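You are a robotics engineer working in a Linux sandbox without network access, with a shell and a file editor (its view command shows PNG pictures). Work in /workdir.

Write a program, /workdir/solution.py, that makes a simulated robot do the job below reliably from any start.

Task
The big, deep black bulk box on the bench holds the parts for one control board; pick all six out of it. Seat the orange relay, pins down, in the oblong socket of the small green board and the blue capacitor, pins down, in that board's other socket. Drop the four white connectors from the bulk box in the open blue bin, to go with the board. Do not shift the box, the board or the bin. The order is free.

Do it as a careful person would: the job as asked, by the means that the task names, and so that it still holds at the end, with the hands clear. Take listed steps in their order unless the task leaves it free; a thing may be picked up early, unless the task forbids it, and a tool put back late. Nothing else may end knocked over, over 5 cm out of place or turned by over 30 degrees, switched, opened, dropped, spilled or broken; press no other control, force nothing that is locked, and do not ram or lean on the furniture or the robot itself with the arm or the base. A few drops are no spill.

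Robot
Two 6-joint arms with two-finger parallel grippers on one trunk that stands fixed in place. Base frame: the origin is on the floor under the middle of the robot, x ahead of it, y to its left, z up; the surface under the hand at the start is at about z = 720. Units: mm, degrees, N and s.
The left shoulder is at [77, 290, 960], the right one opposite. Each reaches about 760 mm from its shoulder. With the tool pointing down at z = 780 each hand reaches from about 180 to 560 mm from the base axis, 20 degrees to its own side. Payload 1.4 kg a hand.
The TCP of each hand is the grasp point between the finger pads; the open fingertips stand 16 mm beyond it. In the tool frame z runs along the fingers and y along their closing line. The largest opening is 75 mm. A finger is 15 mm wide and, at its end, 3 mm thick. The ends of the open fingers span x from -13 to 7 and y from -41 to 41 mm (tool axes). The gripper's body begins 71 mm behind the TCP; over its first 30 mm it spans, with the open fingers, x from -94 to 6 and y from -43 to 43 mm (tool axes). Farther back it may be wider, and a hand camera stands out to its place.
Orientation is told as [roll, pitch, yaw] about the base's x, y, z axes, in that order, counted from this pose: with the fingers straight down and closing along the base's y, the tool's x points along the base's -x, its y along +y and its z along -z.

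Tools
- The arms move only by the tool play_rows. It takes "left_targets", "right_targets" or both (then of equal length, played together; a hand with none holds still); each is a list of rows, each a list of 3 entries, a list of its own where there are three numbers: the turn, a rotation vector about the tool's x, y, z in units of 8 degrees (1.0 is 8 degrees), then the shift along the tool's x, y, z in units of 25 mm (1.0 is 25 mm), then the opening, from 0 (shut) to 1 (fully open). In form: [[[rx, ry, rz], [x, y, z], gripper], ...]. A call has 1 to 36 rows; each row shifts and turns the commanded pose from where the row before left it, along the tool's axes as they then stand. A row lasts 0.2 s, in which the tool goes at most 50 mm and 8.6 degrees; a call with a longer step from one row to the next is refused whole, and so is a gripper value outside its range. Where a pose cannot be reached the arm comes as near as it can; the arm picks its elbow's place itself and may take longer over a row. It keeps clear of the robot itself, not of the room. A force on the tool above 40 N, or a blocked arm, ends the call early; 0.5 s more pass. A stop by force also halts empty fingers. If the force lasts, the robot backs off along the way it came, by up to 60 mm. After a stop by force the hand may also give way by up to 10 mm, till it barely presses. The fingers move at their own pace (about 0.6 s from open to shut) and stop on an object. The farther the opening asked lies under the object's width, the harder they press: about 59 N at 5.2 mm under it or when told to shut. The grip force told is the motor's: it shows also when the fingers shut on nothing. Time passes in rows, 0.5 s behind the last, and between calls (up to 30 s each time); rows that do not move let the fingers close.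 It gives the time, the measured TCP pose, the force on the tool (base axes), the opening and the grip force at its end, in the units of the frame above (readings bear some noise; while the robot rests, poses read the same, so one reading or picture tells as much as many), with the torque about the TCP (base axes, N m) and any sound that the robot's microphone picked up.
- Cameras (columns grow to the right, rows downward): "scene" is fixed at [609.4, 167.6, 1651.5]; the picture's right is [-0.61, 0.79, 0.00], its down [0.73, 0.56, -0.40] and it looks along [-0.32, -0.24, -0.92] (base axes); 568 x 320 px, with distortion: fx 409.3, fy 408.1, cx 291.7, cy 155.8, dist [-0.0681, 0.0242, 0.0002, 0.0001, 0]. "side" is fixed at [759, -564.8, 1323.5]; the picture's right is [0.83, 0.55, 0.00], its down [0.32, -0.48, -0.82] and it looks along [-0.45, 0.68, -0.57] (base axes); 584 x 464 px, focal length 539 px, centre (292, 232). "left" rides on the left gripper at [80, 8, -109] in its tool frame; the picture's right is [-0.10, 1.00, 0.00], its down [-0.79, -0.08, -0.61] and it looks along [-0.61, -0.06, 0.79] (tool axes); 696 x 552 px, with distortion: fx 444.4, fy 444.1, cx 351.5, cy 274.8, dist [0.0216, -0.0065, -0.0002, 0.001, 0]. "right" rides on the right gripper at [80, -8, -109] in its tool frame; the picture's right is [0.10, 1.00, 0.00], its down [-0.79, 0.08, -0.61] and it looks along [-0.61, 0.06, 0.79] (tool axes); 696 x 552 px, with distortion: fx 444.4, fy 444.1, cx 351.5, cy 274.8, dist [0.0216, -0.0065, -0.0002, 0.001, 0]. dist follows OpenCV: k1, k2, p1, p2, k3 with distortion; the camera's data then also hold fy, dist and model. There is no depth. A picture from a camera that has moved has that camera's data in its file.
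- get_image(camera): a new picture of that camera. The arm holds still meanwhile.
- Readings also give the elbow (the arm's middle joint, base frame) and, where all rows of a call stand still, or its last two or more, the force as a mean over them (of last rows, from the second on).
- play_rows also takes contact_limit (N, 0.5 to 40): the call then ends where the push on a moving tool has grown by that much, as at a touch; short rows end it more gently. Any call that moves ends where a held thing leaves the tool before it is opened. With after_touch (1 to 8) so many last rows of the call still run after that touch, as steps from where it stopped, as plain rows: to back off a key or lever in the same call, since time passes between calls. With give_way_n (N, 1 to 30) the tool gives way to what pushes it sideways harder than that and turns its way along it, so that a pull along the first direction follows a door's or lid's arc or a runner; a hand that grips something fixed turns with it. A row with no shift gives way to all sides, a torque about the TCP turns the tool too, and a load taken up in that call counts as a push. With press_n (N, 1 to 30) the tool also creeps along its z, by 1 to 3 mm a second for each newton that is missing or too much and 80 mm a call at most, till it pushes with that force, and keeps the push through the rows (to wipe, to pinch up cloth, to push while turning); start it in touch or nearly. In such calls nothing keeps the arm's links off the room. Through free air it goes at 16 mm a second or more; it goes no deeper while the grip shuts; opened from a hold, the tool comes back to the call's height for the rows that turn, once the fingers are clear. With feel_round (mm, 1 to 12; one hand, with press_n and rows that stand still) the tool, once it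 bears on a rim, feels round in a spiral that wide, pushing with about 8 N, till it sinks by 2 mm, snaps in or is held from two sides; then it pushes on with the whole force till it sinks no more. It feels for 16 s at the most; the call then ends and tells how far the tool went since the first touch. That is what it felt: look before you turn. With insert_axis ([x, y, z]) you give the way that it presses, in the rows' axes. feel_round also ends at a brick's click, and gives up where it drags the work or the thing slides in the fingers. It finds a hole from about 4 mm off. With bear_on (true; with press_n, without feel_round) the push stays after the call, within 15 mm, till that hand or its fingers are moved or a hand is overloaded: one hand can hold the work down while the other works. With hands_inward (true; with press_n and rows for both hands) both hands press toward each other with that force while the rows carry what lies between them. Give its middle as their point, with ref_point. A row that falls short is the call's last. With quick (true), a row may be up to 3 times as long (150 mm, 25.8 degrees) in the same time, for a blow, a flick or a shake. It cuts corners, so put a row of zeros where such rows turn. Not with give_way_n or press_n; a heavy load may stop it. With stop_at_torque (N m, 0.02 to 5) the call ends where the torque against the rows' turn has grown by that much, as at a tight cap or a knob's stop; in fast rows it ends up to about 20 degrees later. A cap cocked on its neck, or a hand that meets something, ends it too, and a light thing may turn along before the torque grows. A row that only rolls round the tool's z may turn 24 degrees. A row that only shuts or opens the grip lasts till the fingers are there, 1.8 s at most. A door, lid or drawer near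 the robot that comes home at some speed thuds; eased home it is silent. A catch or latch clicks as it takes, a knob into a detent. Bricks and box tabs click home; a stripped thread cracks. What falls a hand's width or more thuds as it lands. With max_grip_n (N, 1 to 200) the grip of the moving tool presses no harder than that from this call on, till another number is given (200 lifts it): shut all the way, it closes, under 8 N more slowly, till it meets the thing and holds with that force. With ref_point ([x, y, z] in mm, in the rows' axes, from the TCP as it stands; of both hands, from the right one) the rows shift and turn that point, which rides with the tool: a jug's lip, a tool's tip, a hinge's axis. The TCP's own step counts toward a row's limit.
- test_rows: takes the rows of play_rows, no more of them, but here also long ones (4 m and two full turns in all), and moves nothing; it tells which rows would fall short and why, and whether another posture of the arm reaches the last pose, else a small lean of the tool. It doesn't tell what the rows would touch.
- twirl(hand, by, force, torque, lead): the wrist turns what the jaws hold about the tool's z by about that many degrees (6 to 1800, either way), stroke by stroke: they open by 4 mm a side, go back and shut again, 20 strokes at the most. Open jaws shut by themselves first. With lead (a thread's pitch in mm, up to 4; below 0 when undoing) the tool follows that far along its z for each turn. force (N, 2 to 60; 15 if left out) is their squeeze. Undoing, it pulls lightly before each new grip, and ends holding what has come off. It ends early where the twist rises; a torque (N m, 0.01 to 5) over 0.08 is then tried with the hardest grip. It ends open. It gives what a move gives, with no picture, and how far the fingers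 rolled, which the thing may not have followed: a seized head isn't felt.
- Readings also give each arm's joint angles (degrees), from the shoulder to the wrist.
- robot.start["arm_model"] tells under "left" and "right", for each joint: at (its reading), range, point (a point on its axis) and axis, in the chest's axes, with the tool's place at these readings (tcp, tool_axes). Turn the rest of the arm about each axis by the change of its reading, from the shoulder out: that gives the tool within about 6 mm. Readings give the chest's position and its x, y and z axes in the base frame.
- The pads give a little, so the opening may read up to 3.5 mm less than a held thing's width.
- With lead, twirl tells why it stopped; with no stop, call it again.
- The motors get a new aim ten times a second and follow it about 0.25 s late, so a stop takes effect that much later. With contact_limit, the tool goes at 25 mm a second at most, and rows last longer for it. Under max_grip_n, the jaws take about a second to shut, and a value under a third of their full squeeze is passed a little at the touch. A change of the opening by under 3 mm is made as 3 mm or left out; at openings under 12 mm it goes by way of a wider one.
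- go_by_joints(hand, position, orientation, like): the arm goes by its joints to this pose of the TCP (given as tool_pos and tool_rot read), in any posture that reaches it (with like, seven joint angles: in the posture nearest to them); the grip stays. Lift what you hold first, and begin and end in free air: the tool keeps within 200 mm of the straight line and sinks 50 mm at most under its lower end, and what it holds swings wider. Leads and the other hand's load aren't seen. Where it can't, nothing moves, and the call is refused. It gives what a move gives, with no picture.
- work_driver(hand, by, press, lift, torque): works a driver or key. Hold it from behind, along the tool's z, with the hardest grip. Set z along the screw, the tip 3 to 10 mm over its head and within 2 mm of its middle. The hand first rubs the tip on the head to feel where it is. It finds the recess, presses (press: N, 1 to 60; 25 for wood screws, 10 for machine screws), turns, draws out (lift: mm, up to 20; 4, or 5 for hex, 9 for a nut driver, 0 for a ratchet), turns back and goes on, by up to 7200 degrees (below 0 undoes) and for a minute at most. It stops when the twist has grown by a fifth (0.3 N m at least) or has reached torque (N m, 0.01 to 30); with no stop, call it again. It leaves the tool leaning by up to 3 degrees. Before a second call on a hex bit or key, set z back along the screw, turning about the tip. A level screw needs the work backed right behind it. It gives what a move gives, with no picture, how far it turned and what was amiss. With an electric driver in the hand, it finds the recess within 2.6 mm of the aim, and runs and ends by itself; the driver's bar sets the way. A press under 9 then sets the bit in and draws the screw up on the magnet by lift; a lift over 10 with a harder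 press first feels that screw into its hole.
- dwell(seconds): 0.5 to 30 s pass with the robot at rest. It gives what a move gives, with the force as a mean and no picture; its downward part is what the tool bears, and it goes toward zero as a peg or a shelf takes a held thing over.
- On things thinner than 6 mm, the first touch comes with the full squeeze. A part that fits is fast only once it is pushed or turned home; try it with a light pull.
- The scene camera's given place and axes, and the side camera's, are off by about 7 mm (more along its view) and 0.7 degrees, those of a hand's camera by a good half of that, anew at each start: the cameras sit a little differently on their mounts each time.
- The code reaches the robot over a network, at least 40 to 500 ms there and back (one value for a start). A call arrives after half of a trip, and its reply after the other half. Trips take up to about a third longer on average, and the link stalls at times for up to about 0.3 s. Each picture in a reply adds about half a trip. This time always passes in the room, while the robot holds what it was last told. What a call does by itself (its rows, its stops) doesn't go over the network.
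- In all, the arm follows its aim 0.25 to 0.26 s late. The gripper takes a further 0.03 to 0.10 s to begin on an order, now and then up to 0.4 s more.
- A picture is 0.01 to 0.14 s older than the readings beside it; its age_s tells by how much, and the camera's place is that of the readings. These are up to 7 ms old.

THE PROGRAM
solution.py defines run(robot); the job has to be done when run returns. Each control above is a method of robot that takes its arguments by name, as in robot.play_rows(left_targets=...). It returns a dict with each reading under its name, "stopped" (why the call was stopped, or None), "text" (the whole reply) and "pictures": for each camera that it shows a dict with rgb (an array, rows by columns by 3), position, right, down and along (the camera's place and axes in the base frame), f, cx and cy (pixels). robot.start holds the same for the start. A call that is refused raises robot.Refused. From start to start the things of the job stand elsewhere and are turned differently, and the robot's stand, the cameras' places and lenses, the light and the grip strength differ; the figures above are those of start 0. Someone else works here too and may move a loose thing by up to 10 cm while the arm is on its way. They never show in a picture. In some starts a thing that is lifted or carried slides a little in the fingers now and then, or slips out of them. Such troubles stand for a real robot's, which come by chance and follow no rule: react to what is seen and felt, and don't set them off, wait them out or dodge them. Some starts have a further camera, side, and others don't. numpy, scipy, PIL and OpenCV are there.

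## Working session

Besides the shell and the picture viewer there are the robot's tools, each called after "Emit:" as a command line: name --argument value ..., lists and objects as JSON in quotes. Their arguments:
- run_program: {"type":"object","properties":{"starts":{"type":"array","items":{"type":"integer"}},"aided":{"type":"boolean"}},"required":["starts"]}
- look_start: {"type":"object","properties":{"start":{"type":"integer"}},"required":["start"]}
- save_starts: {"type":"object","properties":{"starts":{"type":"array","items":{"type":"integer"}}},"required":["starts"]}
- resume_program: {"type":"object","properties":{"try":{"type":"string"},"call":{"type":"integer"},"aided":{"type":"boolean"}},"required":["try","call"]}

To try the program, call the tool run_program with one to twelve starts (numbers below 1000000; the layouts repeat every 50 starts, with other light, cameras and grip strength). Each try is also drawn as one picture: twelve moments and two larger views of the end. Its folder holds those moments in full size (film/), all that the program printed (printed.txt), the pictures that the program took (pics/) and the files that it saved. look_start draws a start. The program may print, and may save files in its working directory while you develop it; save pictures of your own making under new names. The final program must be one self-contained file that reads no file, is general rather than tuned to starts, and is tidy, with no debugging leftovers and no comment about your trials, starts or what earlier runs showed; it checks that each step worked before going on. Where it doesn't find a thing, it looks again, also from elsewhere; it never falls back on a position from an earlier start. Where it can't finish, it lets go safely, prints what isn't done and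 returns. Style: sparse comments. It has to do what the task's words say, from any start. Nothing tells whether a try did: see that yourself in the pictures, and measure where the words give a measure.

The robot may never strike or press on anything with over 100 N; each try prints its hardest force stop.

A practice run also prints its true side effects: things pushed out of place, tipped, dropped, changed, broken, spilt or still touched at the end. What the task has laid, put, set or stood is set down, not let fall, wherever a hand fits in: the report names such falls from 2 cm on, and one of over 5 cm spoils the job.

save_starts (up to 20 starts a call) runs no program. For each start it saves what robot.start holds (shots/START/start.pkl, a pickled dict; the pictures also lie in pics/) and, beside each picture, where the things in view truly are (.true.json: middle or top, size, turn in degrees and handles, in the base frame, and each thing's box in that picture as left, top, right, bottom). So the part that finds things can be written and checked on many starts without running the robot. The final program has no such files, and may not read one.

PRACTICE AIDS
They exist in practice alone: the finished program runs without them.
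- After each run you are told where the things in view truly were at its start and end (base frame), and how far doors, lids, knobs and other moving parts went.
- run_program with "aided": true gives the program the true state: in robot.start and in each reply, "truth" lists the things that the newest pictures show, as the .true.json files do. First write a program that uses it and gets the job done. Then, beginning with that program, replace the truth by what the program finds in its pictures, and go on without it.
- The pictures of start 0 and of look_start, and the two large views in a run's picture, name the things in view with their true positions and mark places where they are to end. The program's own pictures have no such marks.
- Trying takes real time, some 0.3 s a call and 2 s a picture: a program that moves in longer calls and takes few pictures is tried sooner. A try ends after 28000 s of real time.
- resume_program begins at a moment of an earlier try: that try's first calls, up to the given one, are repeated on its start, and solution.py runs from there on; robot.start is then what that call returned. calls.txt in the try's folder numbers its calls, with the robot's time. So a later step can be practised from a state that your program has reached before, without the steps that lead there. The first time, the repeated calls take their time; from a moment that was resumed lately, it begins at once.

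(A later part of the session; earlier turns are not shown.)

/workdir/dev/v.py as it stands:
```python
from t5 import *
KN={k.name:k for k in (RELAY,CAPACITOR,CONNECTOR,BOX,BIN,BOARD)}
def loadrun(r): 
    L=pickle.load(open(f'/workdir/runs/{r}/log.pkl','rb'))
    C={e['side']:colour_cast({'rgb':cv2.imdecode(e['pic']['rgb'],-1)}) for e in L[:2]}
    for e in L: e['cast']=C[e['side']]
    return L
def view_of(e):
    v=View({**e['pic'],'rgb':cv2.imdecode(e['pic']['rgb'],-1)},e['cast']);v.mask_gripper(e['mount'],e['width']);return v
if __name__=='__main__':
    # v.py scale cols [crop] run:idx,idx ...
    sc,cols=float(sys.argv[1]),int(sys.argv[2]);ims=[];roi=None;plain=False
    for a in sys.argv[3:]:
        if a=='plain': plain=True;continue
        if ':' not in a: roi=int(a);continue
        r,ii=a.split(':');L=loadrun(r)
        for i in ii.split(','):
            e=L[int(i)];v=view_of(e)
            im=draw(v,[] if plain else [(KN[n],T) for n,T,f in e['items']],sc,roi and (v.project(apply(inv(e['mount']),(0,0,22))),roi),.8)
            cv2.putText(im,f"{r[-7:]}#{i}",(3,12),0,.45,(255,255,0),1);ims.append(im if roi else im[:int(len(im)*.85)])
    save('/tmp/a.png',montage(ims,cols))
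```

```bash
cd /workdir/dev; cat src/1_geo.py src/2_kinds.py src/9_job.py; cat build.sh dbg.py wall.py
```

```text
"""Seat the relay and the capacitor on the control board and put the connectors in the bin.

The hand cameras fit outline models of the things. A filter uses these fits to learn how each arm's
readings err, so that every grasp and insertion is steered by what the camera sees. Units: mm, degrees.
"""
import contextlib
import functools
import itertools

import cv2
import numpy as np
from scipy import ndimage
from scipy.spatial.transform import Rotation

X, Y, Z = np.eye(3)
norm, inv = np.linalg.norm, np.linalg.inv


def turn(vector):
    """Rotation matrix of a rotation vector in degrees."""
    return cv2.Rodrigues(np.radians(np.asarray(vector, float)))[0]


def turn_of(R):
    return Rotation.from_matrix(R[:3, :3]).as_rotvec(degrees=True)


def pose(p=(0, 0, 0), R=np.eye(3)):
    T = np.eye(4)
    T[:3, :3], T[:3, 3] = R, p
    return T


def raised(T, height):
    return pose(Z * height) @ T


def turned(vector, about):
    return pose(about, turn(vector)) @ pose(-about)


def nudge(v):
    return pose(v[:3], turn(v[3:]))


def nudge_of(T):
    return np.r_[T[:3, 3], turn_of(T)]


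def apply(T, points):
    return np.asarray(points, float) @ T[:3, :3].T + T[:3, 3]


def wrap(angle, period=360):
    return (angle + period / 2) % period - period / 2


def angle_about(axis, a, b):
    return np.degrees(np.arctan2(np.linalg.det([axis, a, b]), a @ b - (a @ axis) * (b @ axis)))


def block(size, low, high, at=(0, 0), bevel=0.0):
    a, b = size[0] / 2, size[1] / 2
    return np.array([[at[0] + i * x, at[1] + j * y, z] for z in {low, high}
                     for x, y in {(a - bevel, b), (a, b - bevel)} for i in (-1, 1) for j in (-1, 1)])


def drum(radius, low, high, at=(0, 0), sides=24):
    angles = (np.arange(sides) + 0.5) * 2 * np.pi / sides
    return np.array([[at[0] + radius * np.cos(a), at[1] + radius * np.sin(a), z] for z in {low, high} for a in angles])


def solid(size, low, high, at=(0, 0)):
    """A cuboid as its middle and its half sizes."""
    return np.array([[*at, (low + high) / 2], [size[0] / 2, size[1] / 2, (high - low) / 2]])


def tub(size, height, taper):
    return np.r_[block(size, height - 5, height, bevel=4), block(np.subtract(size, taper), 0, 0, bevel=4)]


def walls(size, thick):
    a, b, height = size
    return [s for side in (-0.5, 0.5) for s in (solid((thick, b), 0, height, (side * (a - thick), 0)),
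                                                solid((a, thick), 0, height, (0, side * (b - thick))))]


class Kind:
    """A thing's model, with its origin under its middle.

    shapes: convex corner sets, each with weights for the fall of red, green, blue and any colour across its outline.
    base: the corners of the black face that bears the pins.
    """

    def __init__(self, name, size, shapes, solids=None, base=None, corners=None):
        self.name, self.size, self.shapes, self.base = name, np.array(size, float), shapes, base
        self.small = solids is None
        self.solids = [solid(size, 0, size[2])] if self.small else solids
        self.middle = Z * size[2] / 2
        self.corners = block(size, 0, size[2]) if corners is None else corners


DARK, LIGHT, GREEN, CREASE = (0, -1, 0, 0), (0, 1, 0, 0), (0, 1, -1, 0), (0, 0, 0, 0.3)
WHITE, METAL, ORANGE, BLUE = (1, 0, -0.7, 0.1), (1, 0, -1, 0), (0.8, -0.2, -0.6, 0.05), (-0.4, -0.5, 1, 0.2)
RIM, BOARD_TOP, FLOOR = 6, 8, 4
ROCKING = 3  # a board with a foot over the bench's edge tilts under load
RELAY_SOCKET, CAPACITOR_SOCKET = (-35, 12), (25, 12)

RELAY = Kind("relay", (29, 15, 24), [(block((29.1, 15.1), 4.1, 23.9, bevel=0.9), ORANGE),
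                                     (block((28.8, 14.95), 24, 24), CREASE)], base=block((29, 15), 4.1, 4.1))
CAPACITOR = Kind("capacitor", (18, 18, 28), [(np.r_[drum(9.06, 4.2, 27.3), drum(8.2, 3.4, 28)], BLUE),
                                             (drum(7, 28.25, 28.25), METAL)],
                 base=drum(8.2, 3.4, 3.4), corners=drum(9, 0, 28))
CONNECTOR = Kind("connector", (18, 14, 16), [(block((18, 14), 3, 14.5, bevel=0.4), WHITE),
                                             (block((18.4, 14.4), 14.8, 14.8), CREASE)])
BOX = Kind("box", (240, 280, 85), [(block((241, 281), 84, 84, bevel=4), LIGHT)], walls((244, 284, 85), 10))
BIN = Kind("bin", (210, 150, 50), [(tub((213, 153), 48.5, 12), LIGHT)], walls((212, 152, 50), 8))
BOARD = Kind("board", (130, 90, BOARD_TOP),
             [(block((130.4, 90.6), 7.7, 7.7), GREEN),
              (block((36.95, 23.1), 7.7, BOARD_TOP + RIM, RELAY_SOCKET), DARK),
              (drum(13.42, 7.7, BOARD_TOP + RIM, CAPACITOR_SOCKET, 12), DARK),
              (block((13.7, 11.4), 7.7, 10.3, (19.8, -22)), DARK),
              (block((7.6, 25.3), 7.7, 10.8, (56.8, 0)), DARK)],
             [solid((130, 90), 0, BOARD_TOP), solid((38, 24), 0, BOARD_TOP + RIM, RELAY_SOCKET),
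              solid((26, 26), 0, BOARD_TOP + RIM, CAPACITOR_SOCKET)])
SOCKETS = {RELAY: pose((*RELAY_SOCKET, BOARD_TOP)), CAPACITOR: pose((*CAPACITOR_SOCKET, BOARD_TOP))}

TRUNK = solid((200, 900), 0, 905, (30, 0))

# The gripper in tool axes; a finger's y counts from its pad.
OPEN, EMPTY, TIP, PINCH = 75.0, 6.0, 16.0, np.array([-1.0, 0, 10])
GAP, CARRY = 17, 140  # opening beyond a part's width; height of the tool over the bench on its way
DOWN = np.diag([-1.0, 1, -1])
FINGER_EDGES = ([(6, 12.7, -25), (6, 7.7, -12.5), (6, 3.1, 13.9)],
                [(5, 0, TIP), (-4.7, 0, TIP), (-20, 0, -0.9), (-39.7, 1.5, -22.8)])
FINGER_SECTIONS = np.array([(TIP, -5, 6, 3), (-12.5, -31, 6, 8), (-27, -48, 6, 14), (-55, -48, 6, 25)])  # z, x from, to, y


class Job:
    """The right hand places the parts; either hand first moves those that it cannot take as they rest."""

    UPRIGHT, LYING = (0, -12, 12, -23, 23), (-90, 90, -112, 112, -132, 132)

    def __init__(self, robot):
        self.right, self.left = Hand(robot, "right"), Hand(robot, "left")
        self.active, self.seated, self.binned, self.reasons = self.right, set(), [], {}

    def use(self, hand, kind=None):
        """Give the bench over to this hand, which is to look for a kind of part where the other one last had it."""
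        if hand is not self.active:
            self.active.travel(Arm.REST)
            for part in hand.scene.parts:
                if part.kind is kind:
                    part.hint = self.active.last_place
            self.active = hand
        hand.find(hand.scene.box)

    def fetch(self, kind, destination, releases, care, limit=np.inf):
        """Pick the part of this kind that is easiest to bring to one of the releases, if any is easy enough."""
        hand, best = self.active, None
        hand.find(destination)
        hand.find_part(kind)
        if not all(hand.scene.box.covers(part.middle) for part in hand.scene.loose(kind)):
            hand.find(hand.scene.box, hand.scene.bin)
        hand.find(hand.scene.box, destination)
        for part in hand.scene.loose(kind):
            plan, cost = Planner(hand.scene, part, care).transfer(part, releases, limit)
            if plan:
                best, limit = (part, *plan), cost
        if best:
            for part in (self.left if hand is self.right else self.right).scene.loose(kind):
                part.forget()
            hand.pick(*best)
        return bool(best)

    def stands(self, kind, slants):
        return functools.partial(self.active.stands, kind, self.right.chain.point[0], slants)

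    def restage(self, kind, care):
        """Stand a part where the right hand gets at it better, or else lay it where it can be stood up."""
        for hand, slants in ((self.left, self.UPRIGHT), (self.right, self.UPRIGHT),
                             (self.right, self.LYING), (self.left, self.LYING)):
            self.use(hand, kind)
            if self.fetch(kind, hand.scene.box, self.stands(kind, slants), care):
                return hand.put_into(hand.scene.box, self.stands(kind, self.UPRIGHT + self.LYING))
        raise Setback(f"no hand gets at the {kind.name}")

    def seat(self, kind, care):
        hand = self.right
        if hand.seated(kind):
            self.seated.add(kind)
        elif self.fetch(kind, hand.scene.board, functools.partial(hand.seats, kind), care, 7 / care ** 2):
            hand.insert()
        else:
            self.restage(kind, care)

    def drop(self, care):
        hand = self.right
        drops = functools.partial(hand.drops, self.binned)
        if self.fetch(CONNECTOR, hand.scene.bin, drops, care, 11 / care ** 2):
            self.binned.append(hand.put_into(hand.scene.bin, drops))
        else:
            self.restage(CONNECTOR, care)

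    def recover(self):
        """After a setback: get clear, and put back a part that is still held."""
        hand = self.active
        ways = (lambda: hand.put_into(hand.scene.box, self.stands(hand.held.kind, self.UPRIGHT + self.LYING)),
                hand.undo_pick, hand.let_go)
        hand.withdraw()
        for put_back in ways:
            if hand.held:
                with contextlib.suppress(Setback):
                    put_back()
                hand.withdraw()

    def to_do(self, kind):
        return 4 - len(self.binned) if kind is CONNECTOR else int(kind not in self.seated)

    def work_on(self, kind):
        attempts = 0
        while self.to_do(kind) and attempts < 9:
            before, care = self.to_do(kind), 0.89 ** attempts
            try:
                self.use(self.right, kind)
                self.drop(care) if kind is CONNECTOR else self.seat(kind, care)
            except Setback as setback:
                self.reasons[kind] = str(setback)
                self.recover()
                if isinstance(setback, Missing) and self.active is self.right:
                    return
            attempts = attempts + 1 if self.to_do(kind) == before else 0

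    def order(self):
        """The socket nearer to the box comes first, for a load near the bench's edge may rock the board."""
        scene = self.right.scene
        self.right.find(scene.board)
        return sorted(SOCKETS, key=lambda kind: -(scene.board.T @ SOCKETS[kind])[1, 3])

    def review(self):
        """Look over the work again, and take back what is seen not to hold."""
        hand, scene = self.right, self.right.scene
        self.use(hand)
        for thing in (scene.box, scene.bin):
            hand.find(thing)
            hand.spot_parts(hand.survey(thing.middle, hand.swing))
        hand.find(scene.bin)
        inside = [t.middle for t in scene.known() if t.kind is CONNECTOR and scene.bin.covers(t.middle)]
        self.binned = max(self.binned, inside, key=len)[:max(4 - len(scene.loose(CONNECTOR)), 0)]
        hand.find(scene.board)
        hand.spot_parts(hand.survey(scene.board.middle))
        for kind in list(self.seated):
            self.seated.remove(kind)
            if hand.seated(kind):
                self.seated.add(kind)

    def work(self):
        kinds = RELAY, CAPACITOR, CONNECTOR
        for _ in range(3):
            with contextlib.suppress(Setback):
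                self.use(self.right)
                for kind in self.order():
                    self.work_on(kind)
            self.work_on(CONNECTOR)
            with contextlib.suppress(Setback):
                self.review()
            if not any(map(self.to_do, kinds)):
                break
        with contextlib.suppress(Setback):
            self.active.travel(Arm.REST)
        for kind in filter(self.to_do, kinds):
            reason = self.reasons.get(kind, "it could not be confirmed")
            print(f"Not done: {self.to_do(kind)} x {kind.name} not in place ({reason}).")


def run(robot):
    Job(robot).work()
cd /workdir/dev; cat src/*.py > sol.py; cat sol.py $@ > ../solution.py


# ---- development logging ----
import pickle as _pk, time as _tm, builtins as _b
np.set_printoptions(precision=1, suppress=True, sign=' ', floatmode='fixed', linewidth=220)
_LOG = open('log.txt', 'w'); _PICS = []; _D = []; _N = [0, 0.0]
def print(*a):
    _b.print(f'[{_N[0]} {_N[1]:.0f}s]', *a, file=_LOG, flush=True)
    if not str(a[0]).startswith(' '): _b.print(f'[{_N[0]}]', *a)
def _wrap(cls, name):
    def deco(f):
        old = getattr(cls, name); setattr(cls, name, lambda self, *a, **k: f(old, self, *a, **k))
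    return deco
@_wrap(Look, 'fit')
def _(old, self, thing, reach=0):
    f = old(self, thing, reach)
    if f.seen > 0.2: _D.append(f"{thing.kind.name[:3]}{'*' if reach else ''}:{f.quality*100:.0f}/{f.seen*100:.0f}/{f.surprise:.0f}")
    return f
_LAST = [None]
def _flush():
    if _LAST[0]:
        h, lk, pic, w = _LAST[0]; _LAST[0] = None
        items = [(t.kind.name, inv(lk.camera) @ t.T, t.fresh) for t in h.scene.known()]
        if h.held: items.append((h.held.kind.name, inv(h.scene.mount) @ h.hold, True))
        _PICS.append(dict(side=h.side, call=_N[0], pic={**pic, 'rgb': cv2.imencode('.png', np.asarray(pic['rgb']))[1]}, width=w, items=items, camera=lk.camera, mount=h.scene.mount, x=h.scene.x.copy(), P=h.scene.P.astype('f4'), held=bool(h.held)))
        print(f'   look#{len(_PICS)-1} {h.side[0]}', h.scene.tool(lk.q)[:3, 3], *_D); _D.clear()
@_wrap(Hand, 'take_in')
def _(old, self, picture):
    _flush(); h0 = self.hold
    lk = old(self, picture); _LAST[0] = (self, lk, picture, self.width)
    if self.held:
        f = Fit(lk.view, self.held.kind, inv(self.scene.mount) @ self.hold, np.eye(6) * 1e-6, (2,))
        _D.append(f'hold {f.quality*100:.0f}/{f.seen*100:.0f} w{self.width} {apply(self.hold, self.held.kind.middle)} d{np.r_[(self.hold-h0)[:3,3],turn_of(self.hold@inv(h0))]}')
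    return lk
@_wrap(Arm, 'play')
def _(old, self, path, *a, **k):
    _flush(); old(self, path, *a, **k)
    print('      move', self.side[0], len(path), 'err', (self.chain.forward(self.q) - self.chain.forward(self.goal))[:3, 3], 'dq', (self.q - self.goal) * 10, 'droop', self.droop, 'F', _N[2])
@_wrap(Setback, '__init__')
def _(old, self, *a):
    old(self, *a); _flush(); print('Setback:', *a)
@_wrap(Planner, 'transfer')
def _(old, self, part, *a):
    r = old(self, part, *a); print(' plan', 'l' if self.scene.chain.point[0, 1] > 0 else 'r', part.kind.name, part.middle, f'up {part.T[2, 2]:.1f} cost {r[1]:.1f}'); return r
@_wrap(Hand, 'check_hold')
def _(old, self, *a):
    g = self.gripped; old(self, *a)
    if g is not self.gripped: print('SLID', nudge_of(self.gripped @ inv(g)))
@_wrap(Job, 'review')
def _(old, self):
    old(self); print('review', len(self.binned), len(self.seated))
class _R:
    def __init__(s, r): s.r = r; s.start = r.start; s.Refused = r.Refused
    def __getattr__(s, n):
        def f(**k):
            o = getattr(s.r, n)(**k); _N[0] += 1; _N[1] = o.get('time', _N[1])
            if n == 'play_rows':
                _N[2:] = [o[('left' if 'left_targets' in k else 'right') + '_ft_force']]
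                snd = [l for l in o['text'].splitlines() if 'sound' in l or 'thud' in l]
                if o['stopped'] or snd: print('REPLY', o['stopped'], snd)
            return o
        return f
_run = run
def run(robot):
    t = _tm.time()
    try: _run(_R(robot))
    finally:
        _flush(); _pk.dump(_PICS, open('log.pkl', 'wb')); print(f'real {_tm.time()-t:.0f} cpu {_tm.process_time():.0f} sim {_N[1]:.0f} pics {len(_PICS)}')


# ---- development: first stand parts close to the walls, then forget them ----
@_wrap(Job, 'work')
def _(old, self):
    rng = np.random.default_rng(int(abs(self.right.robot.start['right_tool_pos'][0]) * 10))
    for kind in (RELAY, CAPACITOR, CONNECTOR):
        for tries in range(8):
            hand = self.left if rng.uniform() < .6 else self.right
            ax, sg, d, along, yaw0 = rng.integers(2), rng.choice([-1, 1]), rng.uniform(3, 14), rng.uniform(-.85, .85), rng.uniform(0, 360)
            def releases(hold):
                for k in range(18):
                    R = turn(Z * (yaw0 + 20 * k)); p = np.array([102, 122, 0]) * along + Z * FLOOR
                    p[ax] = sg * ((112, 132)[ax] - d - (kind.corners @ R.T)[:, ax].max())
                    yield k / 3, hand.scene.box.T @ pose(p, R) @ inv(hold)
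            try:
                self.use(hand, kind)
                if self.fetch(kind, hand.scene.box, releases, .55, 22):
                    p = hand.put_into(hand.scene.box, releases)
                    print('WALL', hand.side, kind.name, p - hand.scene.box.middle); break
            except Setback:
                self.recover()
    self.active.travel(Arm.REST)
    for h in (self.left, self.right):
        for t in h.scene.parts: t.T = t.hint = None
        h.last_place = None
    old(self)
```

```bash
cd /workdir/dev; cat src/5_scene.py src/4_chain.py; cat pv.py pc.py gm.py; ls /workdir /workdir/*/ | head -60
```

```text
class Thing:
    """T is its pose while that is known; fresh tells that the newest picture showed it; misses are grasps that failed."""

    def __init__(self, kind, slot):
        self.kind, self.slot = kind, slot
        self.T, self.hint, self.fresh, self.misses = None, None, False, []

    @property
    def middle(self):
        return apply(self.T, self.kind.middle)

    def covers(self, point, margin=0.0):
        return self.T is not None and (abs(apply(inv(self.T), point)[:2]) < self.kind.size[:2] / 2 + margin).all()

    def forget(self):
        if self.T is not None:
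            self.T, self.hint, self.fresh = None, self.middle, False


def own_axes(T, sigmas):
    """Covariance of a nudge in T's own axes, from standard deviations along and about its parent's axes."""
    R = np.kron(np.eye(2), T[:3, :3])
    return R.T @ np.diag(np.square(sigmas)) @ R


class Scene:
    """What one arm knows: a Kalman filter over its reading errors, the bench's height and the things' poses."""

    PLAY, OFFSET, SAG, TWIST, BENCH = np.r_[0:6], np.r_[6:12], np.r_[12:16], np.r_[16:19], 19
    SIGMAS = np.r_[0.8, 0.8, 0.8, 0.2, 0.2, 0.2, 1, 2.5, 2.5, 2.5, 1.5, 1.5, 0.4, 0.4, 0.8, 0.8, 0.25, 0.25, 0.25, 3]
    KINDS = [BOARD, RELAY, CAPACITOR] + [CONNECTOR] * 5 + [BOX, BIN]  # a spare connector, lest a false find block a true one

    def __init__(self, chain, mount):
        self.chain, self.mount = chain, mount
        self.things = [Thing(kind, np.r_[20:26] + 6 * i) for i, kind in enumerate(self.KINDS)]
        self.board, *self.parts, self.box, self.bin = self.things
        self.P = np.diag(np.pad(self.SIGMAS, (0, 6 * len(self.things))) ** 2)
        self.x = np.zeros(len(self.P))
        self.x[self.SAG], self.x[self.BENCH] = (0.5, 0, 0.6, 1.2), 720

    @property
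    def bench(self):
        return self.x[self.BENCH]

    def known(self, but=None):
        return [t for t in self.things if t.T is not None and t is not but]

    def loose(self, kind):
        """The known parts of a kind, but for connectors in the bin."""
        return [t for t in self.known() if t.kind is kind and not (kind is CONNECTOR and self.bin.covers(t.middle))]

    def errors(self, q, x):
        """By how much the joints truly stand off their readings q."""
        chain, links = self.chain, self.chain.links(q)
        weight_at = apply(links[-1] @ chain.tool, (-44, 0, -110))
        levers = [np.linalg.det([links[j][:3, :3] @ chain.axis[j], weight_at - apply(links[j], chain.point[j]), -Z])
                  for j in range(1, 5)]
        return x[self.OFFSET] + np.r_[0, x[self.SAG] * levers / 100, 0]

    def tool(self, q, change=0.0):
        x = self.x + change
        return self.chain.forward(q + self.errors(q, x)) @ nudge(x[self.PLAY]) @ turned(x[self.TWIST], Z * TIP)

    def joints(self, T, rounds=3):
        """The readings at which the tool truly has the pose T."""
        q = true = self.chain.inverse(T @ inv(nudge(self.x[self.PLAY]) @ turned(self.x[self.TWIST], Z * TIP)), 11)
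        for _ in range(rounds):
            q = true - self.errors(q, self.x)
        return q

    def contained(self, point):
        return self.box.covers(point, -8) or self.bin.covers(point, -8)

    def ground(self, point):
        """Height of the surface under a point."""
        if self.contained(point):
            return self.bench + FLOOR
        return self.bench + (BOARD_TOP if self.board.covers(point) else 0)

    def loosen(self, slot, spread, keep=0.0):
        self.x[slot] *= keep
        self.P[slot] *= keep
        self.P[:, slot] *= keep
        self.P[np.ix_(slot, slot)] += (1 - keep ** 2) * spread

    def put(self, thing, T, shift, lift, tilt):
        """Start a thing's estimate anew at T, with these standard deviations."""
        thing.T = T
        self.loosen(thing.slot, own_axes(T, [shift, shift, lift, tilt, tilt, 10]))

    def blocks(self, but=None, grown=0.0):
        """The solids of the known things, each as the transform into it and its half sizes."""
        return [(inv(t.T @ pose(middle)), half + grown) for t in self.known(but) for middle, half in t.kind.solids]


class Look:
    """One picture, which updates the scene: it follows the known things and finds the others on request."""

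    GOOD = {BOARD: 0.6, BOX: 0.5, BIN: 0.5, RELAY: 0.7, CAPACITOR: 0.65, CONNECTOR: 0.45}
    CLEAR = {RELAY: 0.66, CAPACITOR: 0.66, CONNECTOR: 0.74}

    def __init__(self, scene, view, q, travel, shields=()):
        self.scene, self.view, self.q, self.shields = scene, view, q, list(shields)
        scene.loosen(scene.PLAY, np.diag(scene.SIGMAS[:6] ** 2), 0.85 * np.exp(-travel / 40))
        tool = scene.tool(q)
        self.sways = [tool @ inv(scene.tool(q, 0.01 * unit)) for unit in np.eye(len(scene.x))[:scene.BENCH]]
        for thing in scene.known():
            thing.fresh = False
            self.follow(thing)

    @property
    def camera(self):
        return self.scene.tool(self.q) @ self.scene.mount

    def blocks(self, thing, near=None):
        """What may hide the thing, in camera axes; with near, only what lies close to the ray to that point."""
        camera = self.camera
        blocks = self.scene.blocks(thing, 0.7) + [(pose(-TRUNK[0]), TRUNK[1] + 10)]
        blocks = [(into @ camera, half) for into, half in blocks] + self.shields
        if near is None:
            return blocks
        ray = np.linspace(0 * X, apply(inv(camera), near), 30)
        return [(into, half) for into, half in blocks if (abs(apply(into, ray)) < half + 30).all(axis=1).any()]

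    def sensitivity(self, thing):
        """How the thing's pose before the camera depends on the filter's state, and its covariance."""
        H = np.zeros((6, len(self.scene.x)))
        H[:, :Scene.BENCH] = np.array([nudge_of(inv(thing.T) @ sway @ thing.T) for sway in self.sways]).T / 0.01
        H[:, thing.slot], H[:3, Scene.BENCH] = np.eye(6), thing.T[2, :3]
        blur = [3, 3, 3, 1, 1, 1] if thing.kind in (BOX, BIN) else [0.1] * 6
        return H, H @ self.scene.P @ H.T + np.diag(np.square(blur))

    def fit(self, thing, reach=0):
        guess, spread = inv(self.camera) @ thing.T, self.sensitivity(thing)[1]
        reach = reach or min(4 + 2 * np.sqrt(np.trace(spread[:3, :3])) * self.view.K[0, 0] / max(guess[2, 3], 100), 18)
        reaches = [r for r in (30, 24, 18, 12, 6, 4, 3, 2, 2) if r < 1.5 * reach]
        blocks = self.blocks(thing, thing.middle if thing.kind.small else None)
        return Fit(self.view, thing.kind, guess, spread, reaches, blocks)

    def accept(self, thing, fit):
        """Take a fit into the filter if it is good."""
        if fit.quality < self.GOOD[thing.kind] or fit.surprise > 30 or (fit.doubt > 0.4 and thing.T[2, 2] < 0.7):
            return False
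        scene = self.scene
        H, spread = self.sensitivity(thing)
        PH = scene.P @ H.T
        change = PH @ np.linalg.solve(spread, fit.moved)
        scene.P -= PH @ fit.info @ inv(np.eye(6) + spread @ fit.info) @ PH.T
        scene.P = (scene.P + scene.P.T) / 2
        scene.x += change
        for other in scene.known():
            other.T = raised(other.T, change[scene.BENCH]) @ nudge(change[other.slot])
        thing.fresh = True
        return True

    def follow(self, thing):
        """Refine a known thing's pose, or forget it where it should show and does not."""
        container, camera = thing.kind in (BOX, BIN), self.camera
        nearest = apply(inv(camera) @ thing.T, thing.kind.corners)[:, 2].min()
        if container and (nearest < 50 or camera[2, 3] < self.scene.bench + 170):
            return
        fit = self.fit(thing)
        if fit.seen < (0.55 if thing.kind.small else 0.25) or self.accept(thing, fit):
            return
        if container and (fit.seen < 0.45 or fit.quality > 0.3):
            return
        self.scene.put(thing, thing.T, 5, 0.3 if container else 0.8, ROCKING if thing.kind is BOARD else 0.5)
        if not self.accept(thing, self.fit(thing, 12)):
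            thing.forget()

    def find_large(self, thing):
        """Find the board, box or bin; where too little of it shows, only note its likely place."""
        scene = self.scene

        def tried(guess, tilt):
            scene.put(thing, guess, 30, 0.1, tilt)
            return self.fit(thing, 6 + 2 * tilt if thing.kind is BOARD else 24)

        if thing.kind is BOARD:
            options = itertools.product([guess_board(self.view, self.camera, scene.bench)], (0.1, ROCKING))
        else:
            options = [(g, 0.1) for g in guess_container(self.view, self.camera, thing.kind, scene.bench, self.blocks(thing))]
        guess, tilt = max(options, key=lambda o: tried(*o).support - 0.02 * o[1])
        fit = tried(guess, tilt)
        if fit.seen < 0.56 or fit.merit < 0.72 or not self.accept(thing, fit):
            thing.T = None
            if fit.quality > self.GOOD[thing.kind]:
                thing.hint = guess[:3, 3]

    def find_seated(self, thing):
        board = self.scene.board
        if board.fresh:
            self.scene.put(thing, board.T @ SOCKETS[thing.kind], 1.2, 0.3, 1)
            fit = self.fit(thing)
            colour = self.view.mean(likeness(self.view, thing.kind), apply(fit.T, thing.kind.shapes[0][0]))
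            if fit.seen < 0.55 or fit.merit < 0.72 or colour < 0.2 or not self.accept(thing, fit):
                thing.T = None

    def guess_rest(self, thing, way):
        """Put a part in the resting pose that matches best, near the point that lies this way from the camera."""
        scene, kind, camera, fits = self.scene, thing.kind, self.camera, []
        eye = camera[:3, 3]
        ground, blocks = scene.ground(eye + way), self.blocks(thing, eye + way)
        slack = (3, 12) if scene.board.covers(eye + way, 10) else (0.3, 0.3)
        reaches = (12, 6, 3, 2) if norm(way) > 220 else (22, 12, 6, 3, 2)

        def resting(R, sight, lift=0):
            height = ground + abs(R[2] @ kind.size) / 2
            return pose((*(eye + sight * (height + lift - eye[2]) / sight[2])[:2], height), R) @ pose(-kind.middle)

        scene.put(thing, resting(np.eye(3), way), 15, *slack)
        level = self.sensitivity(thing)[1]
        for R in resting_turns(kind):
            upright, both = R[2, 2] > 0.9, np.kron(np.eye(2), R)
            for lift in (1, -4, 6) if upright else (1,):
                fit = Fit(self.view, kind, inv(camera) @ resting(R, way, lift), both.T @ level @ both, reaches, blocks)
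                fits.append((fit.merit - (0 if upright else 0.08 + 0.4 * fit.doubt), camera @ fit.T, R))
        _, T, R = max(fits, key=lambda f: f[0])
        R = turn(Z * turn_of(T[:3, :3] @ R.T)) @ R
        scene.put(thing, resting(R, apply(T, kind.middle) - eye), 30, *slack)

    def find_small(self, things, anywhere=False):
        """Find parts of one kind in the box and the bin, or anywhere else, where they have to match more clearly."""
        scene, kind, camera = self.scene, things[0].kind, self.camera
        places = guess_small(self.view, camera, kind, scene.bench + FLOOR + 0.55 * kind.size[2], self.blocks(None))
        places = [p for p in places if scene.contained(p) != anywhere and norm(p - camera[:3, 3]) < (430 if anywhere else 600)]
        for ray in [apply(inv(camera), place) for place in places[:len(things) + 3]]:
            thing = next((t for t in things if t.T is None), None)
            if thing is None:
                return
            self.guess_rest(thing, self.camera[:3, :3] @ ray)
            fit = self.fit(thing, 6)
            crowded = any(t.kind.small and norm(t.middle - thing.middle) < 12 for t in scene.known(thing))
            clear = fit.seen > 0.6 and fit.quality * np.sqrt(fit.seen) > (self.CLEAR[kind] if anywhere else 0.57)
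            if crowded or not clear or not self.accept(thing, fit):
                thing.T = None


class Chain:
    """Kinematics of one arm: a swivel, three parallel joints and a two-joint wrist."""

    def __init__(self, model, chest):
        live = [j for j, a in enumerate(model["axis"]) if norm(a) > 0.5]
        self.at, self.range, self.axis, self.point = (
            np.array(model[key], float)[live] for key in ("at", "range", "axis", "point"))
        self.axis /= norm(self.axis, axis=1, keepdims=True)
        self.point += chest
        self.tool = pose(model["tcp"] + chest, turn(turn_of(np.array(model["tool_axes"]).T)))
        along = np.linalg.lstsq(np.c_[self.axis[4], -self.axis[5]], self.point[5] - self.point[4], rcond=None)[0]
        self.wrist = self.point[4] + along[0] * self.axis[4]

    def links(self, q):
        T, out = np.eye(4), []
        for axis, point, angle in zip(self.axis, self.point, q - self.at):
            R = turn(axis * angle)
            T = T @ pose(point - R @ point, R)
            out.append(T)
        return out

    def forward(self, q):
        return self.links(q)[-1] @ self.tool

    def inverse(self, T, least_bend=0):
        """Joint angles for a tool pose, or for the nearest one that leaves the elbow its least bend."""
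        (a1, n, _, _, a5, a6), (p1, p2, p3, p4, _, _) = self.axis, self.point
        move = T @ inv(self.tool)
        wrist = apply(move, self.wrist)
        t1 = angle_about(a1, self.wrist - p1, wrist - p1)
        R, wrist = turn(-t1 * a1) @ move[:3, :3], p1 + turn(-t1 * a1) @ (wrist - p1)
        now = angle_about(a5, n, a6)
        t5 = np.sign(now) * np.degrees(np.arccos(np.clip(n @ R @ a6, -1, 1))) - now
        bend = angle_about(n, turn(t5 * a5) @ a6, R @ a6)
        t6 = angle_about(a6, a5, turn(-t5 * a5) @ turn(-bend * n) @ R @ a5)
        span = wrist - turn(bend * n) @ (self.wrist - p4) - p2
        upper, fore = p3 - p2, p4 - p3
        cos = (span @ span - upper @ upper - fore @ fore) / (2 * norm(upper) * norm(fore))
        now = angle_about(n, upper, fore)
        t3 = np.sign(now) * max(np.degrees(np.arccos(np.clip(cos, -1, 1))), least_bend) - now
        t2 = angle_about(n, upper + turn(t3 * n) @ fore, span)
        middle = self.range.mean(axis=1)
        return middle + wrap(self.at + [t1, t2, t3, bend - t2 - t3, t5, t6] - middle)


# pv.py run from to scale cols [side] : montage of the program's own pictures
import sys,glob,cv2,json,numpy as np
r,a,b,sc,cols=sys.argv[1],int(sys.argv[2]),int(sys.argv[3]),float(sys.argv[4]),int(sys.argv[5]);ims=[]
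for f in sorted(glob.glob(f'/workdir/runs/{r}/pics/*.png')):
    n=int(f.split('/')[-1].split('_')[0])
    if a<=n<=b and ('left' in f or 'right' in f):
        im=cv2.imread(f)[:470];im=np.uint8(255*(im/255)**.8);im=cv2.resize(im,None,fx=sc,fy=sc,interpolation=cv2.INTER_AREA)
        p=json.load(open(f[:-3]+'json'))['position'];cv2.putText(im,f"{f.split('/')[-1][:5]} {np.round(p).astype(int)}",(3,12),0,.42,(0,255,255),1);ims.append(im)
while len(ims)%cols: ims.append(0*ims[0])
cv2.imwrite('/tmp/a.png',np.vstack([np.hstack(ims[i:i+cols]) for i in range(0,len(ims),cols)]))
import sys,glob
r=sys.argv[1];P=sorted(f.split('/')[-1] for f in glob.glob(f'/workdir/runs/{r}/pics/*.png') if '/000_' not in f)
C=[l.split() for l in open(f'/workdir/runs/{r}/calls.txt') if 'get_image' in l]
print(len(P),len(C),[(p[:5],c[0],c[1]) for p,c in zip(P,C) if int(sys.argv[2])<=int(p[:3])<=int(sys.argv[3])])
# graspability of a part anywhere on the box floor
from t13 import *
from multiprocessing import Pool
S={}
for s in range(40):
    S.setdefault(tuple(mkhand(s,'right').scene.box.T[:2,3].round()),s)
S=list(S.values())
def go(i):
    rng=np.random.default_rng(i);s=S[i%len(S)];R,L=mkhand(s,'right'),mkhand(s,'left')
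    j=int(rng.choice([0,1,2,3,4,5],p=[.25,.25,.125,.125,.125,.125]));p,q=R.scene.parts[j],L.scene.parts[j];kind=p.kind;box=R.scene.box.T[:3,3]
    while True:
        d=turn(Z*rng.uniform(0,360))@X*rng.uniform(40,100);T=pose(p.T[:3,3]+d,turn(Z*rng.uniform(0,360)))
        if (abs(apply(T,kind.corners)-box)[:,:2].max(0)<(110,130)).all() and all(norm((t.middle-T[:3,3])[:2])>30 for t in R.scene.parts if t is not p and t.T is not None): break
    p.T=q.T=T
    for n in (0,2,4,6,8):
        care=.89**n
        for nm,h,t in (('L',L,q),('R',R,p)):
            plan,c=Planner(h.scene,t,care).transfer(t,lambda hold:[(0,raised(h.scene.tool(h.REST),0))])
            if plan: return i,kind.name,box[:2].round().tolist(),(T[:2,3]-box[:2]).round().tolist(),round(angle_about(Z,X,T[:3,0])),n,nm,round(c,1)
    return i,kind.name,box[:2].round().tolist(),(T[:2,3]-box[:2]).round().tolist(),round(angle_about(Z,X,T[:3,0])),99,'',0
if __name__=='__main__':
    import collections;C=collections.Counter()
    for r in Pool(2).imap(go,range(int(sys.argv[1]))):
        C[r[5]]+=1
        if r[5]>0: print(*r,flush=True)
    print(C)
/workdir:
dev
pics
runs
shots
solution.py
start0

/workdir/dev/:
an.py
ba.pkl
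ba.py
bc.py
be.py
build.sh
bx.py
bxv.py
cb.py
common.py
cov.py
crop.py
crop2.py
crop3.py
crop4.py
cv.py
cz.py
cz2.py
cz3.py
dbg.py
e.py
ed.py
em.py
en.py
fg.py
fr.py
geo.py
gm.py
gr.py
gt.py
hs.py
inj.py
ins.py
lg.sh
mf.sh
old
pc.py
pl.py
pv.py
rb.py
rec.py
rm.py
rp.py
slip.py
sol.py
src
src_012
src_019
src_020
src_021
src_023
```

```bash
cd /workdir/dev; python pv.py 026_start48 292 318 0.55 5; python pc.py 026_start48 288 320; cat /workdir/runs/026_start48/printed.txt
```

```text
149 149 [('289_l', '246', '491.8'), ('292_r', '249', '503.2'), ('294_r', '251', '506.1'), ('296_r', '253', '509.3'), ('300_r', '256', '515.2'), ('302_r', '258', '518.3'), ('305_r', '261', '524.0'), ('307_r', '263', '527.0'), ('310_r', '266', '533.0'), ('314_r', '270', '541.2'), ('317_r', '272', '547.1'), ('320_l', '275', '557.1')]
Not done: 1 x connector not in place (the fingers do not hold the connector).
```

View /tmp/a.png

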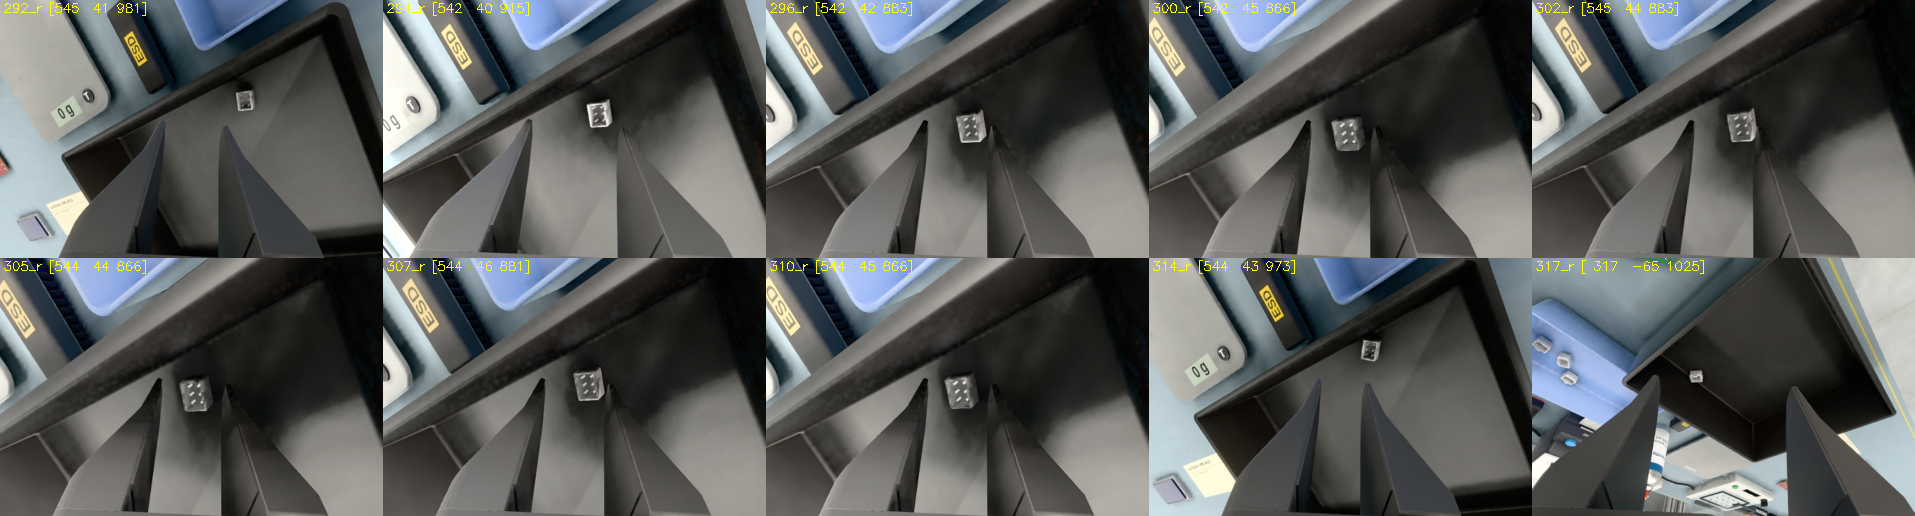

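```bash
cd /workdir/dev; python pv.py 026_start48 320 500 0.42 6; python pc.py 026_start48 320 500; sed -n 245,275p /workdir/runs/026_start48/calls.txt | cut -c1-200
```

```text
149 149 [('320_l', '275', '557.1'), ('323_l', '278', '565.4'), ('328_l', '283', '574.4'), ('334_l', '288', '583.5'), ('339_l', '293', '592.6'), ('344_l', '298', '601.9'), ('350_l', '303', '611.0'), ('354_l', '307', '620.1'), ('356_l', '309', '623.0'), ('358_l', '311', '626.2'), ('361_r', '314', '635.6'), ('366_l', '318', '646.0'), ('369_r', '321', '653.0'), ('371_r', '323', '656.5'), ('373_r', '325', '660.2'), ('377_l', '329', '669.7'), ('383_l', '334', '678.8'), ('388_l', '339', '687.9'), ('393_l', '344', '697.0'), ('398_l', '349', '706.1'), ('404_l', '354', '715.3'), ('409_l', '359', '724.5'), ('414_l', '364', '733.7'), ('419_l', '369', '742.8'), ('422_r', '372', '749.9'), ('425_r', '374', '753.4'), ('427_r', '376', '757.2'), ('431_l', '380', '767.0'), ('436_l', '385', '776.2'), ('441_l', '390', '785.3'), ('447_l', '395', '794.6'), ('452_l', '400', '803.9'), ('457_l', '405', '813.2'), ('462_l', '410', '822.4'), ('468_l', '415', '831.6'), ('472_l', '419', '840.7'), ('474_l', '421', '843.7'), ('476_l', '423', '846.6'), ('479_l', '426', '852.2'), ('483_l', '430', '860.7'), ('486_r', '433', '870.3'), ('488_r', '435', '873.9'), ('491_r', '437', '877.7')]
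245 491.5 s play_rows
246 491.8 s get_image
247 495.9 s play_rows
248 502.9 s play_rows
249 503.2 s get_image
250 505.9 s play_rows
251 506.1 s get_image
252 509.0 s play_rows
253 509.3 s get_image
254 512.5 s play_rows
255 515.0 s play_rows
256 515.2 s get_image
257 518.1 s play_rows
258 518.3 s get_image
259 521.4 s play_rows
260 523.8 s play_rows
261 524.0 s get_image
262 526.8 s play_rows
263 527.0 s get_image
264 530.3 s play_rows
265 532.7 s play_rows
266 533.0 s get_image
267 536.0 s play_rows
268 537.8 s play_rows
269 541.0 s play_rows
270 541.2 s get_image
271 546.8 s play_rows
272 547.1 s get_image
273 552.3 s play_rows
274 556.9 s play_rows
275 557.1 s get_image
```

View /tmp/a.png

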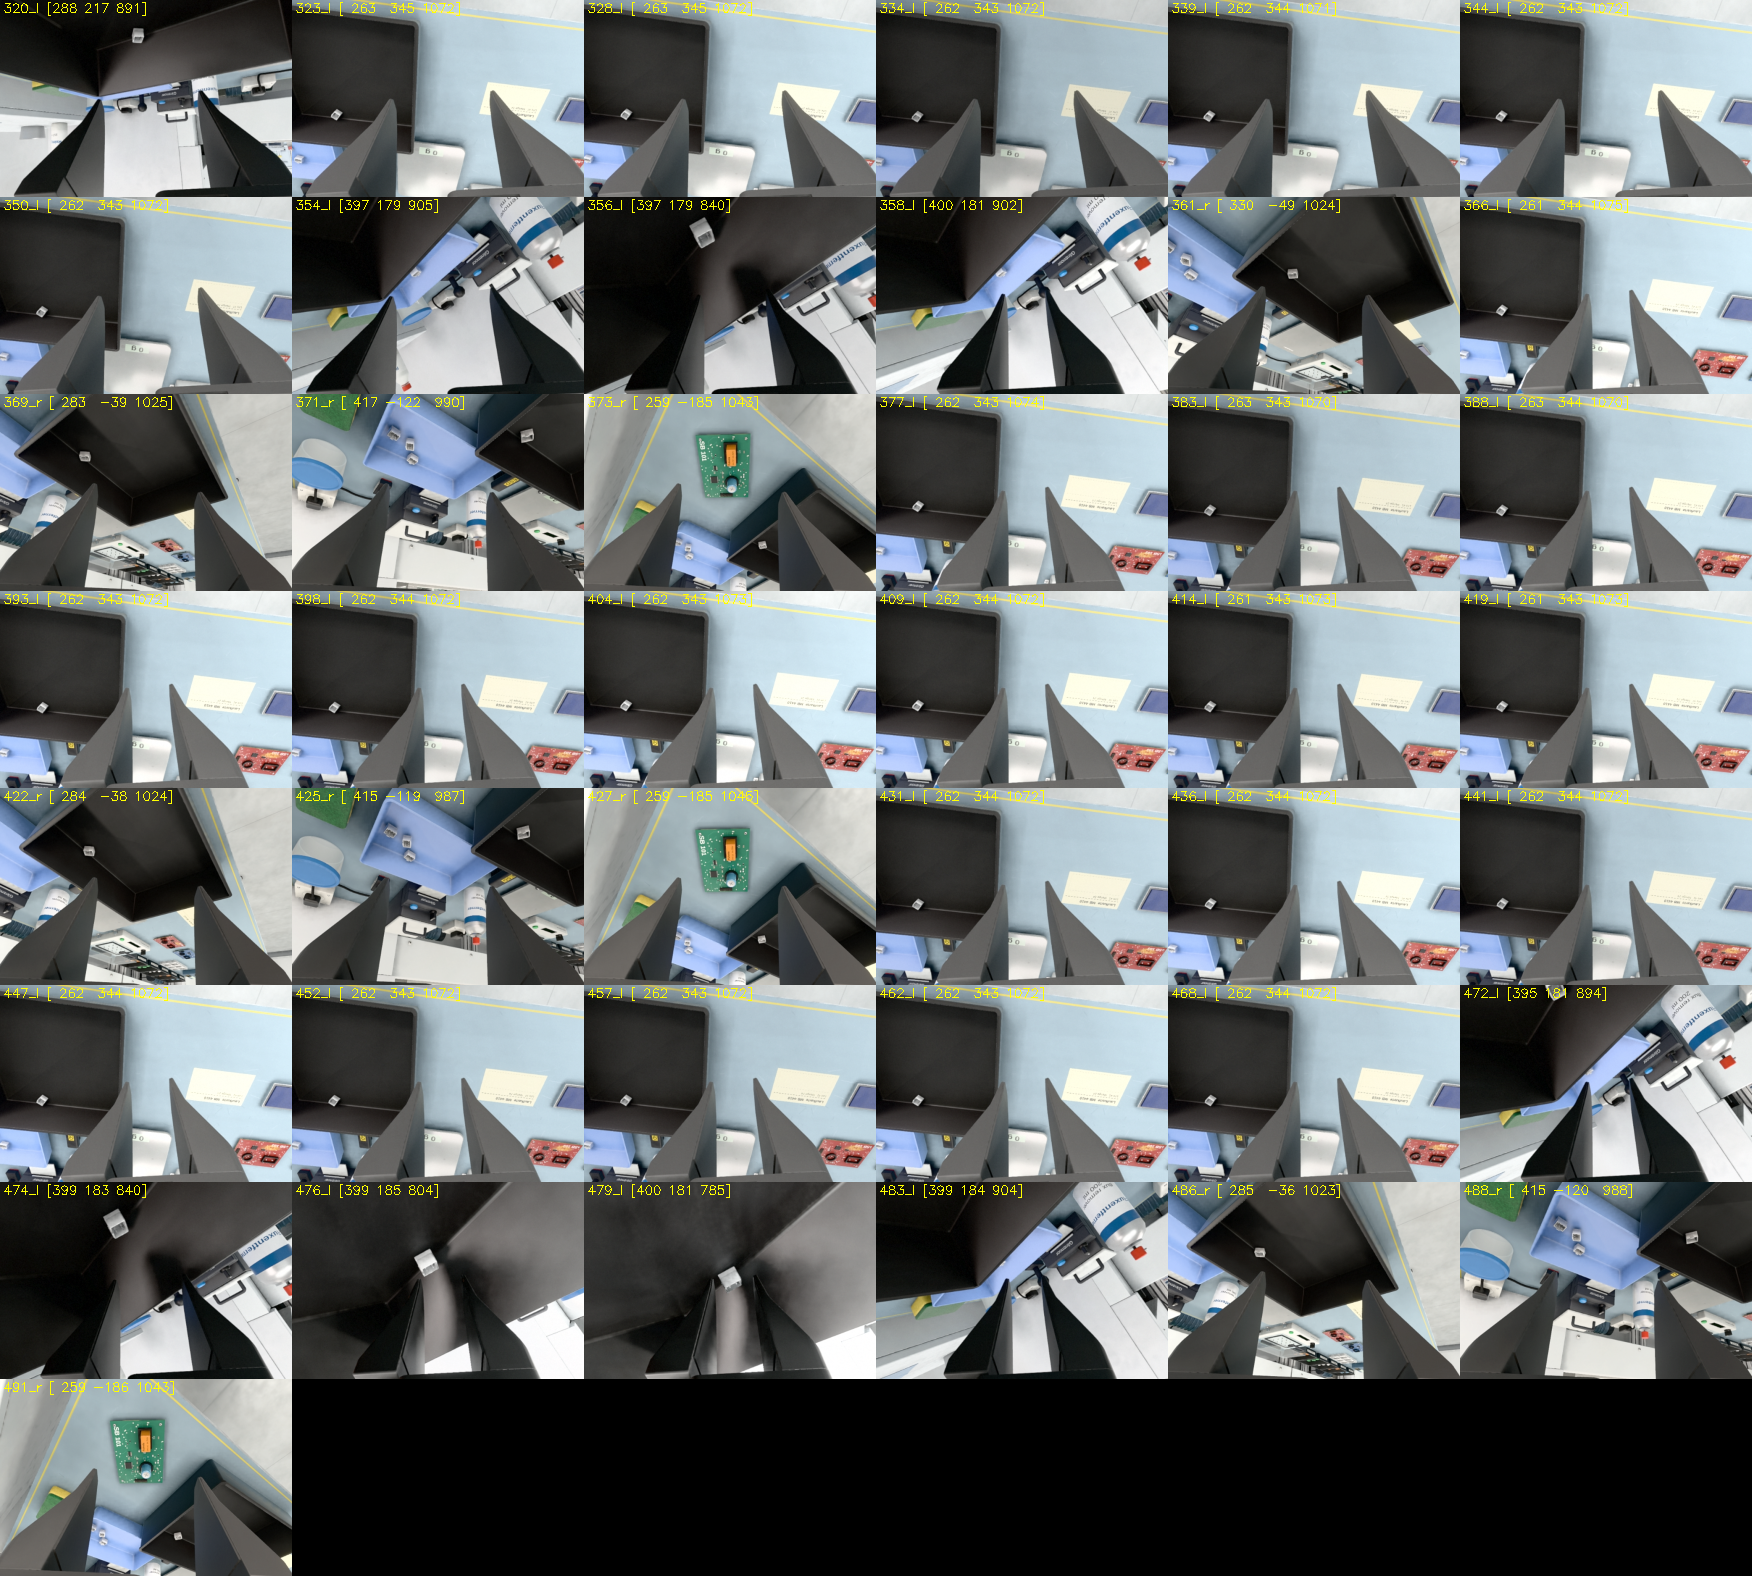

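```bash
cd /workdir/dev; python pv.py 026_start48 292 314 0.9 3; cat t13.py; ls /workdir/runs/026_start48 /workdir/runs/026_start48/film; cat /workdir/runs/026_start48/pics/300_right.json
```

```text
from v import *
import time
class FR:
    def __init__(s,st): s.start=st
def mkhand(s,h):
    st,_=load(s);a=Hand.__new__(Hand);Arm.__init__(a,FR(st),h);a.scene=Scene(a.chain,inv(a.aim)@told_pose(st['pictures'][h]));a.held=None;a.dropped=[]
    for t,T in zip(a.scene.things,truths(a.scene,s)): t.T=T
    return a
if __name__=='__main__':
  seen=set()
  for s in range(40):
    H=[mkhand(s,h) for h in('right','left')];k=tuple(H[0].scene.box.T[:2,3].round())
    if k in seen: continue
    seen.add(k);t0=time.time();o=[]
    for a in H:
        for t in a.scene.parts[:2]: t.T=None
        o.append([round(Planner(a.scene,p).transfer(p,functools.partial(a.drops,[]),12)[1],1) for p in a.scene.parts[2:]])
        tk=[];c=[];hold=pose((0,0,20),DOWN)
        for i in range(4):
            T,cc=Planner(a.scene).cheapest(a.drops(tk,hold),31);c.append(round(cc,1))
            if T is not None: tk.append((T@hold)[:3,3])
        o.append(c)
    print(s,np.int32(k),np.array(o).tolist(),round(time.time()-t0))
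/workdir/runs/026_start48:
calls.txt
film
film.png
pics
printed.txt
solution.py

/workdir/runs/026_start48/film:
00_0s.png
01_42s.png
02_80s.png
03_104s.png
04_149s.png
05_209s.png
06_293s.png
07_411s.png
08_576s.png
09_676s.png
10_789s.png
11_882s.png
{"position": [542.2, 44.9, 865.9], "right": [-0.4138, -0.8259, -0.3828], "down": [-0.8849, 0.2662, 0.3822], "along": [-0.2138, 0.4969, -0.841], "f": 444.4, "cx": 351.5, "cy": 274.8, "fy": 444.1, "dist": [0.0216, -0.0065, -0.0002, 0.001, 0], "model": "radial", "age_s": 0.103}
```

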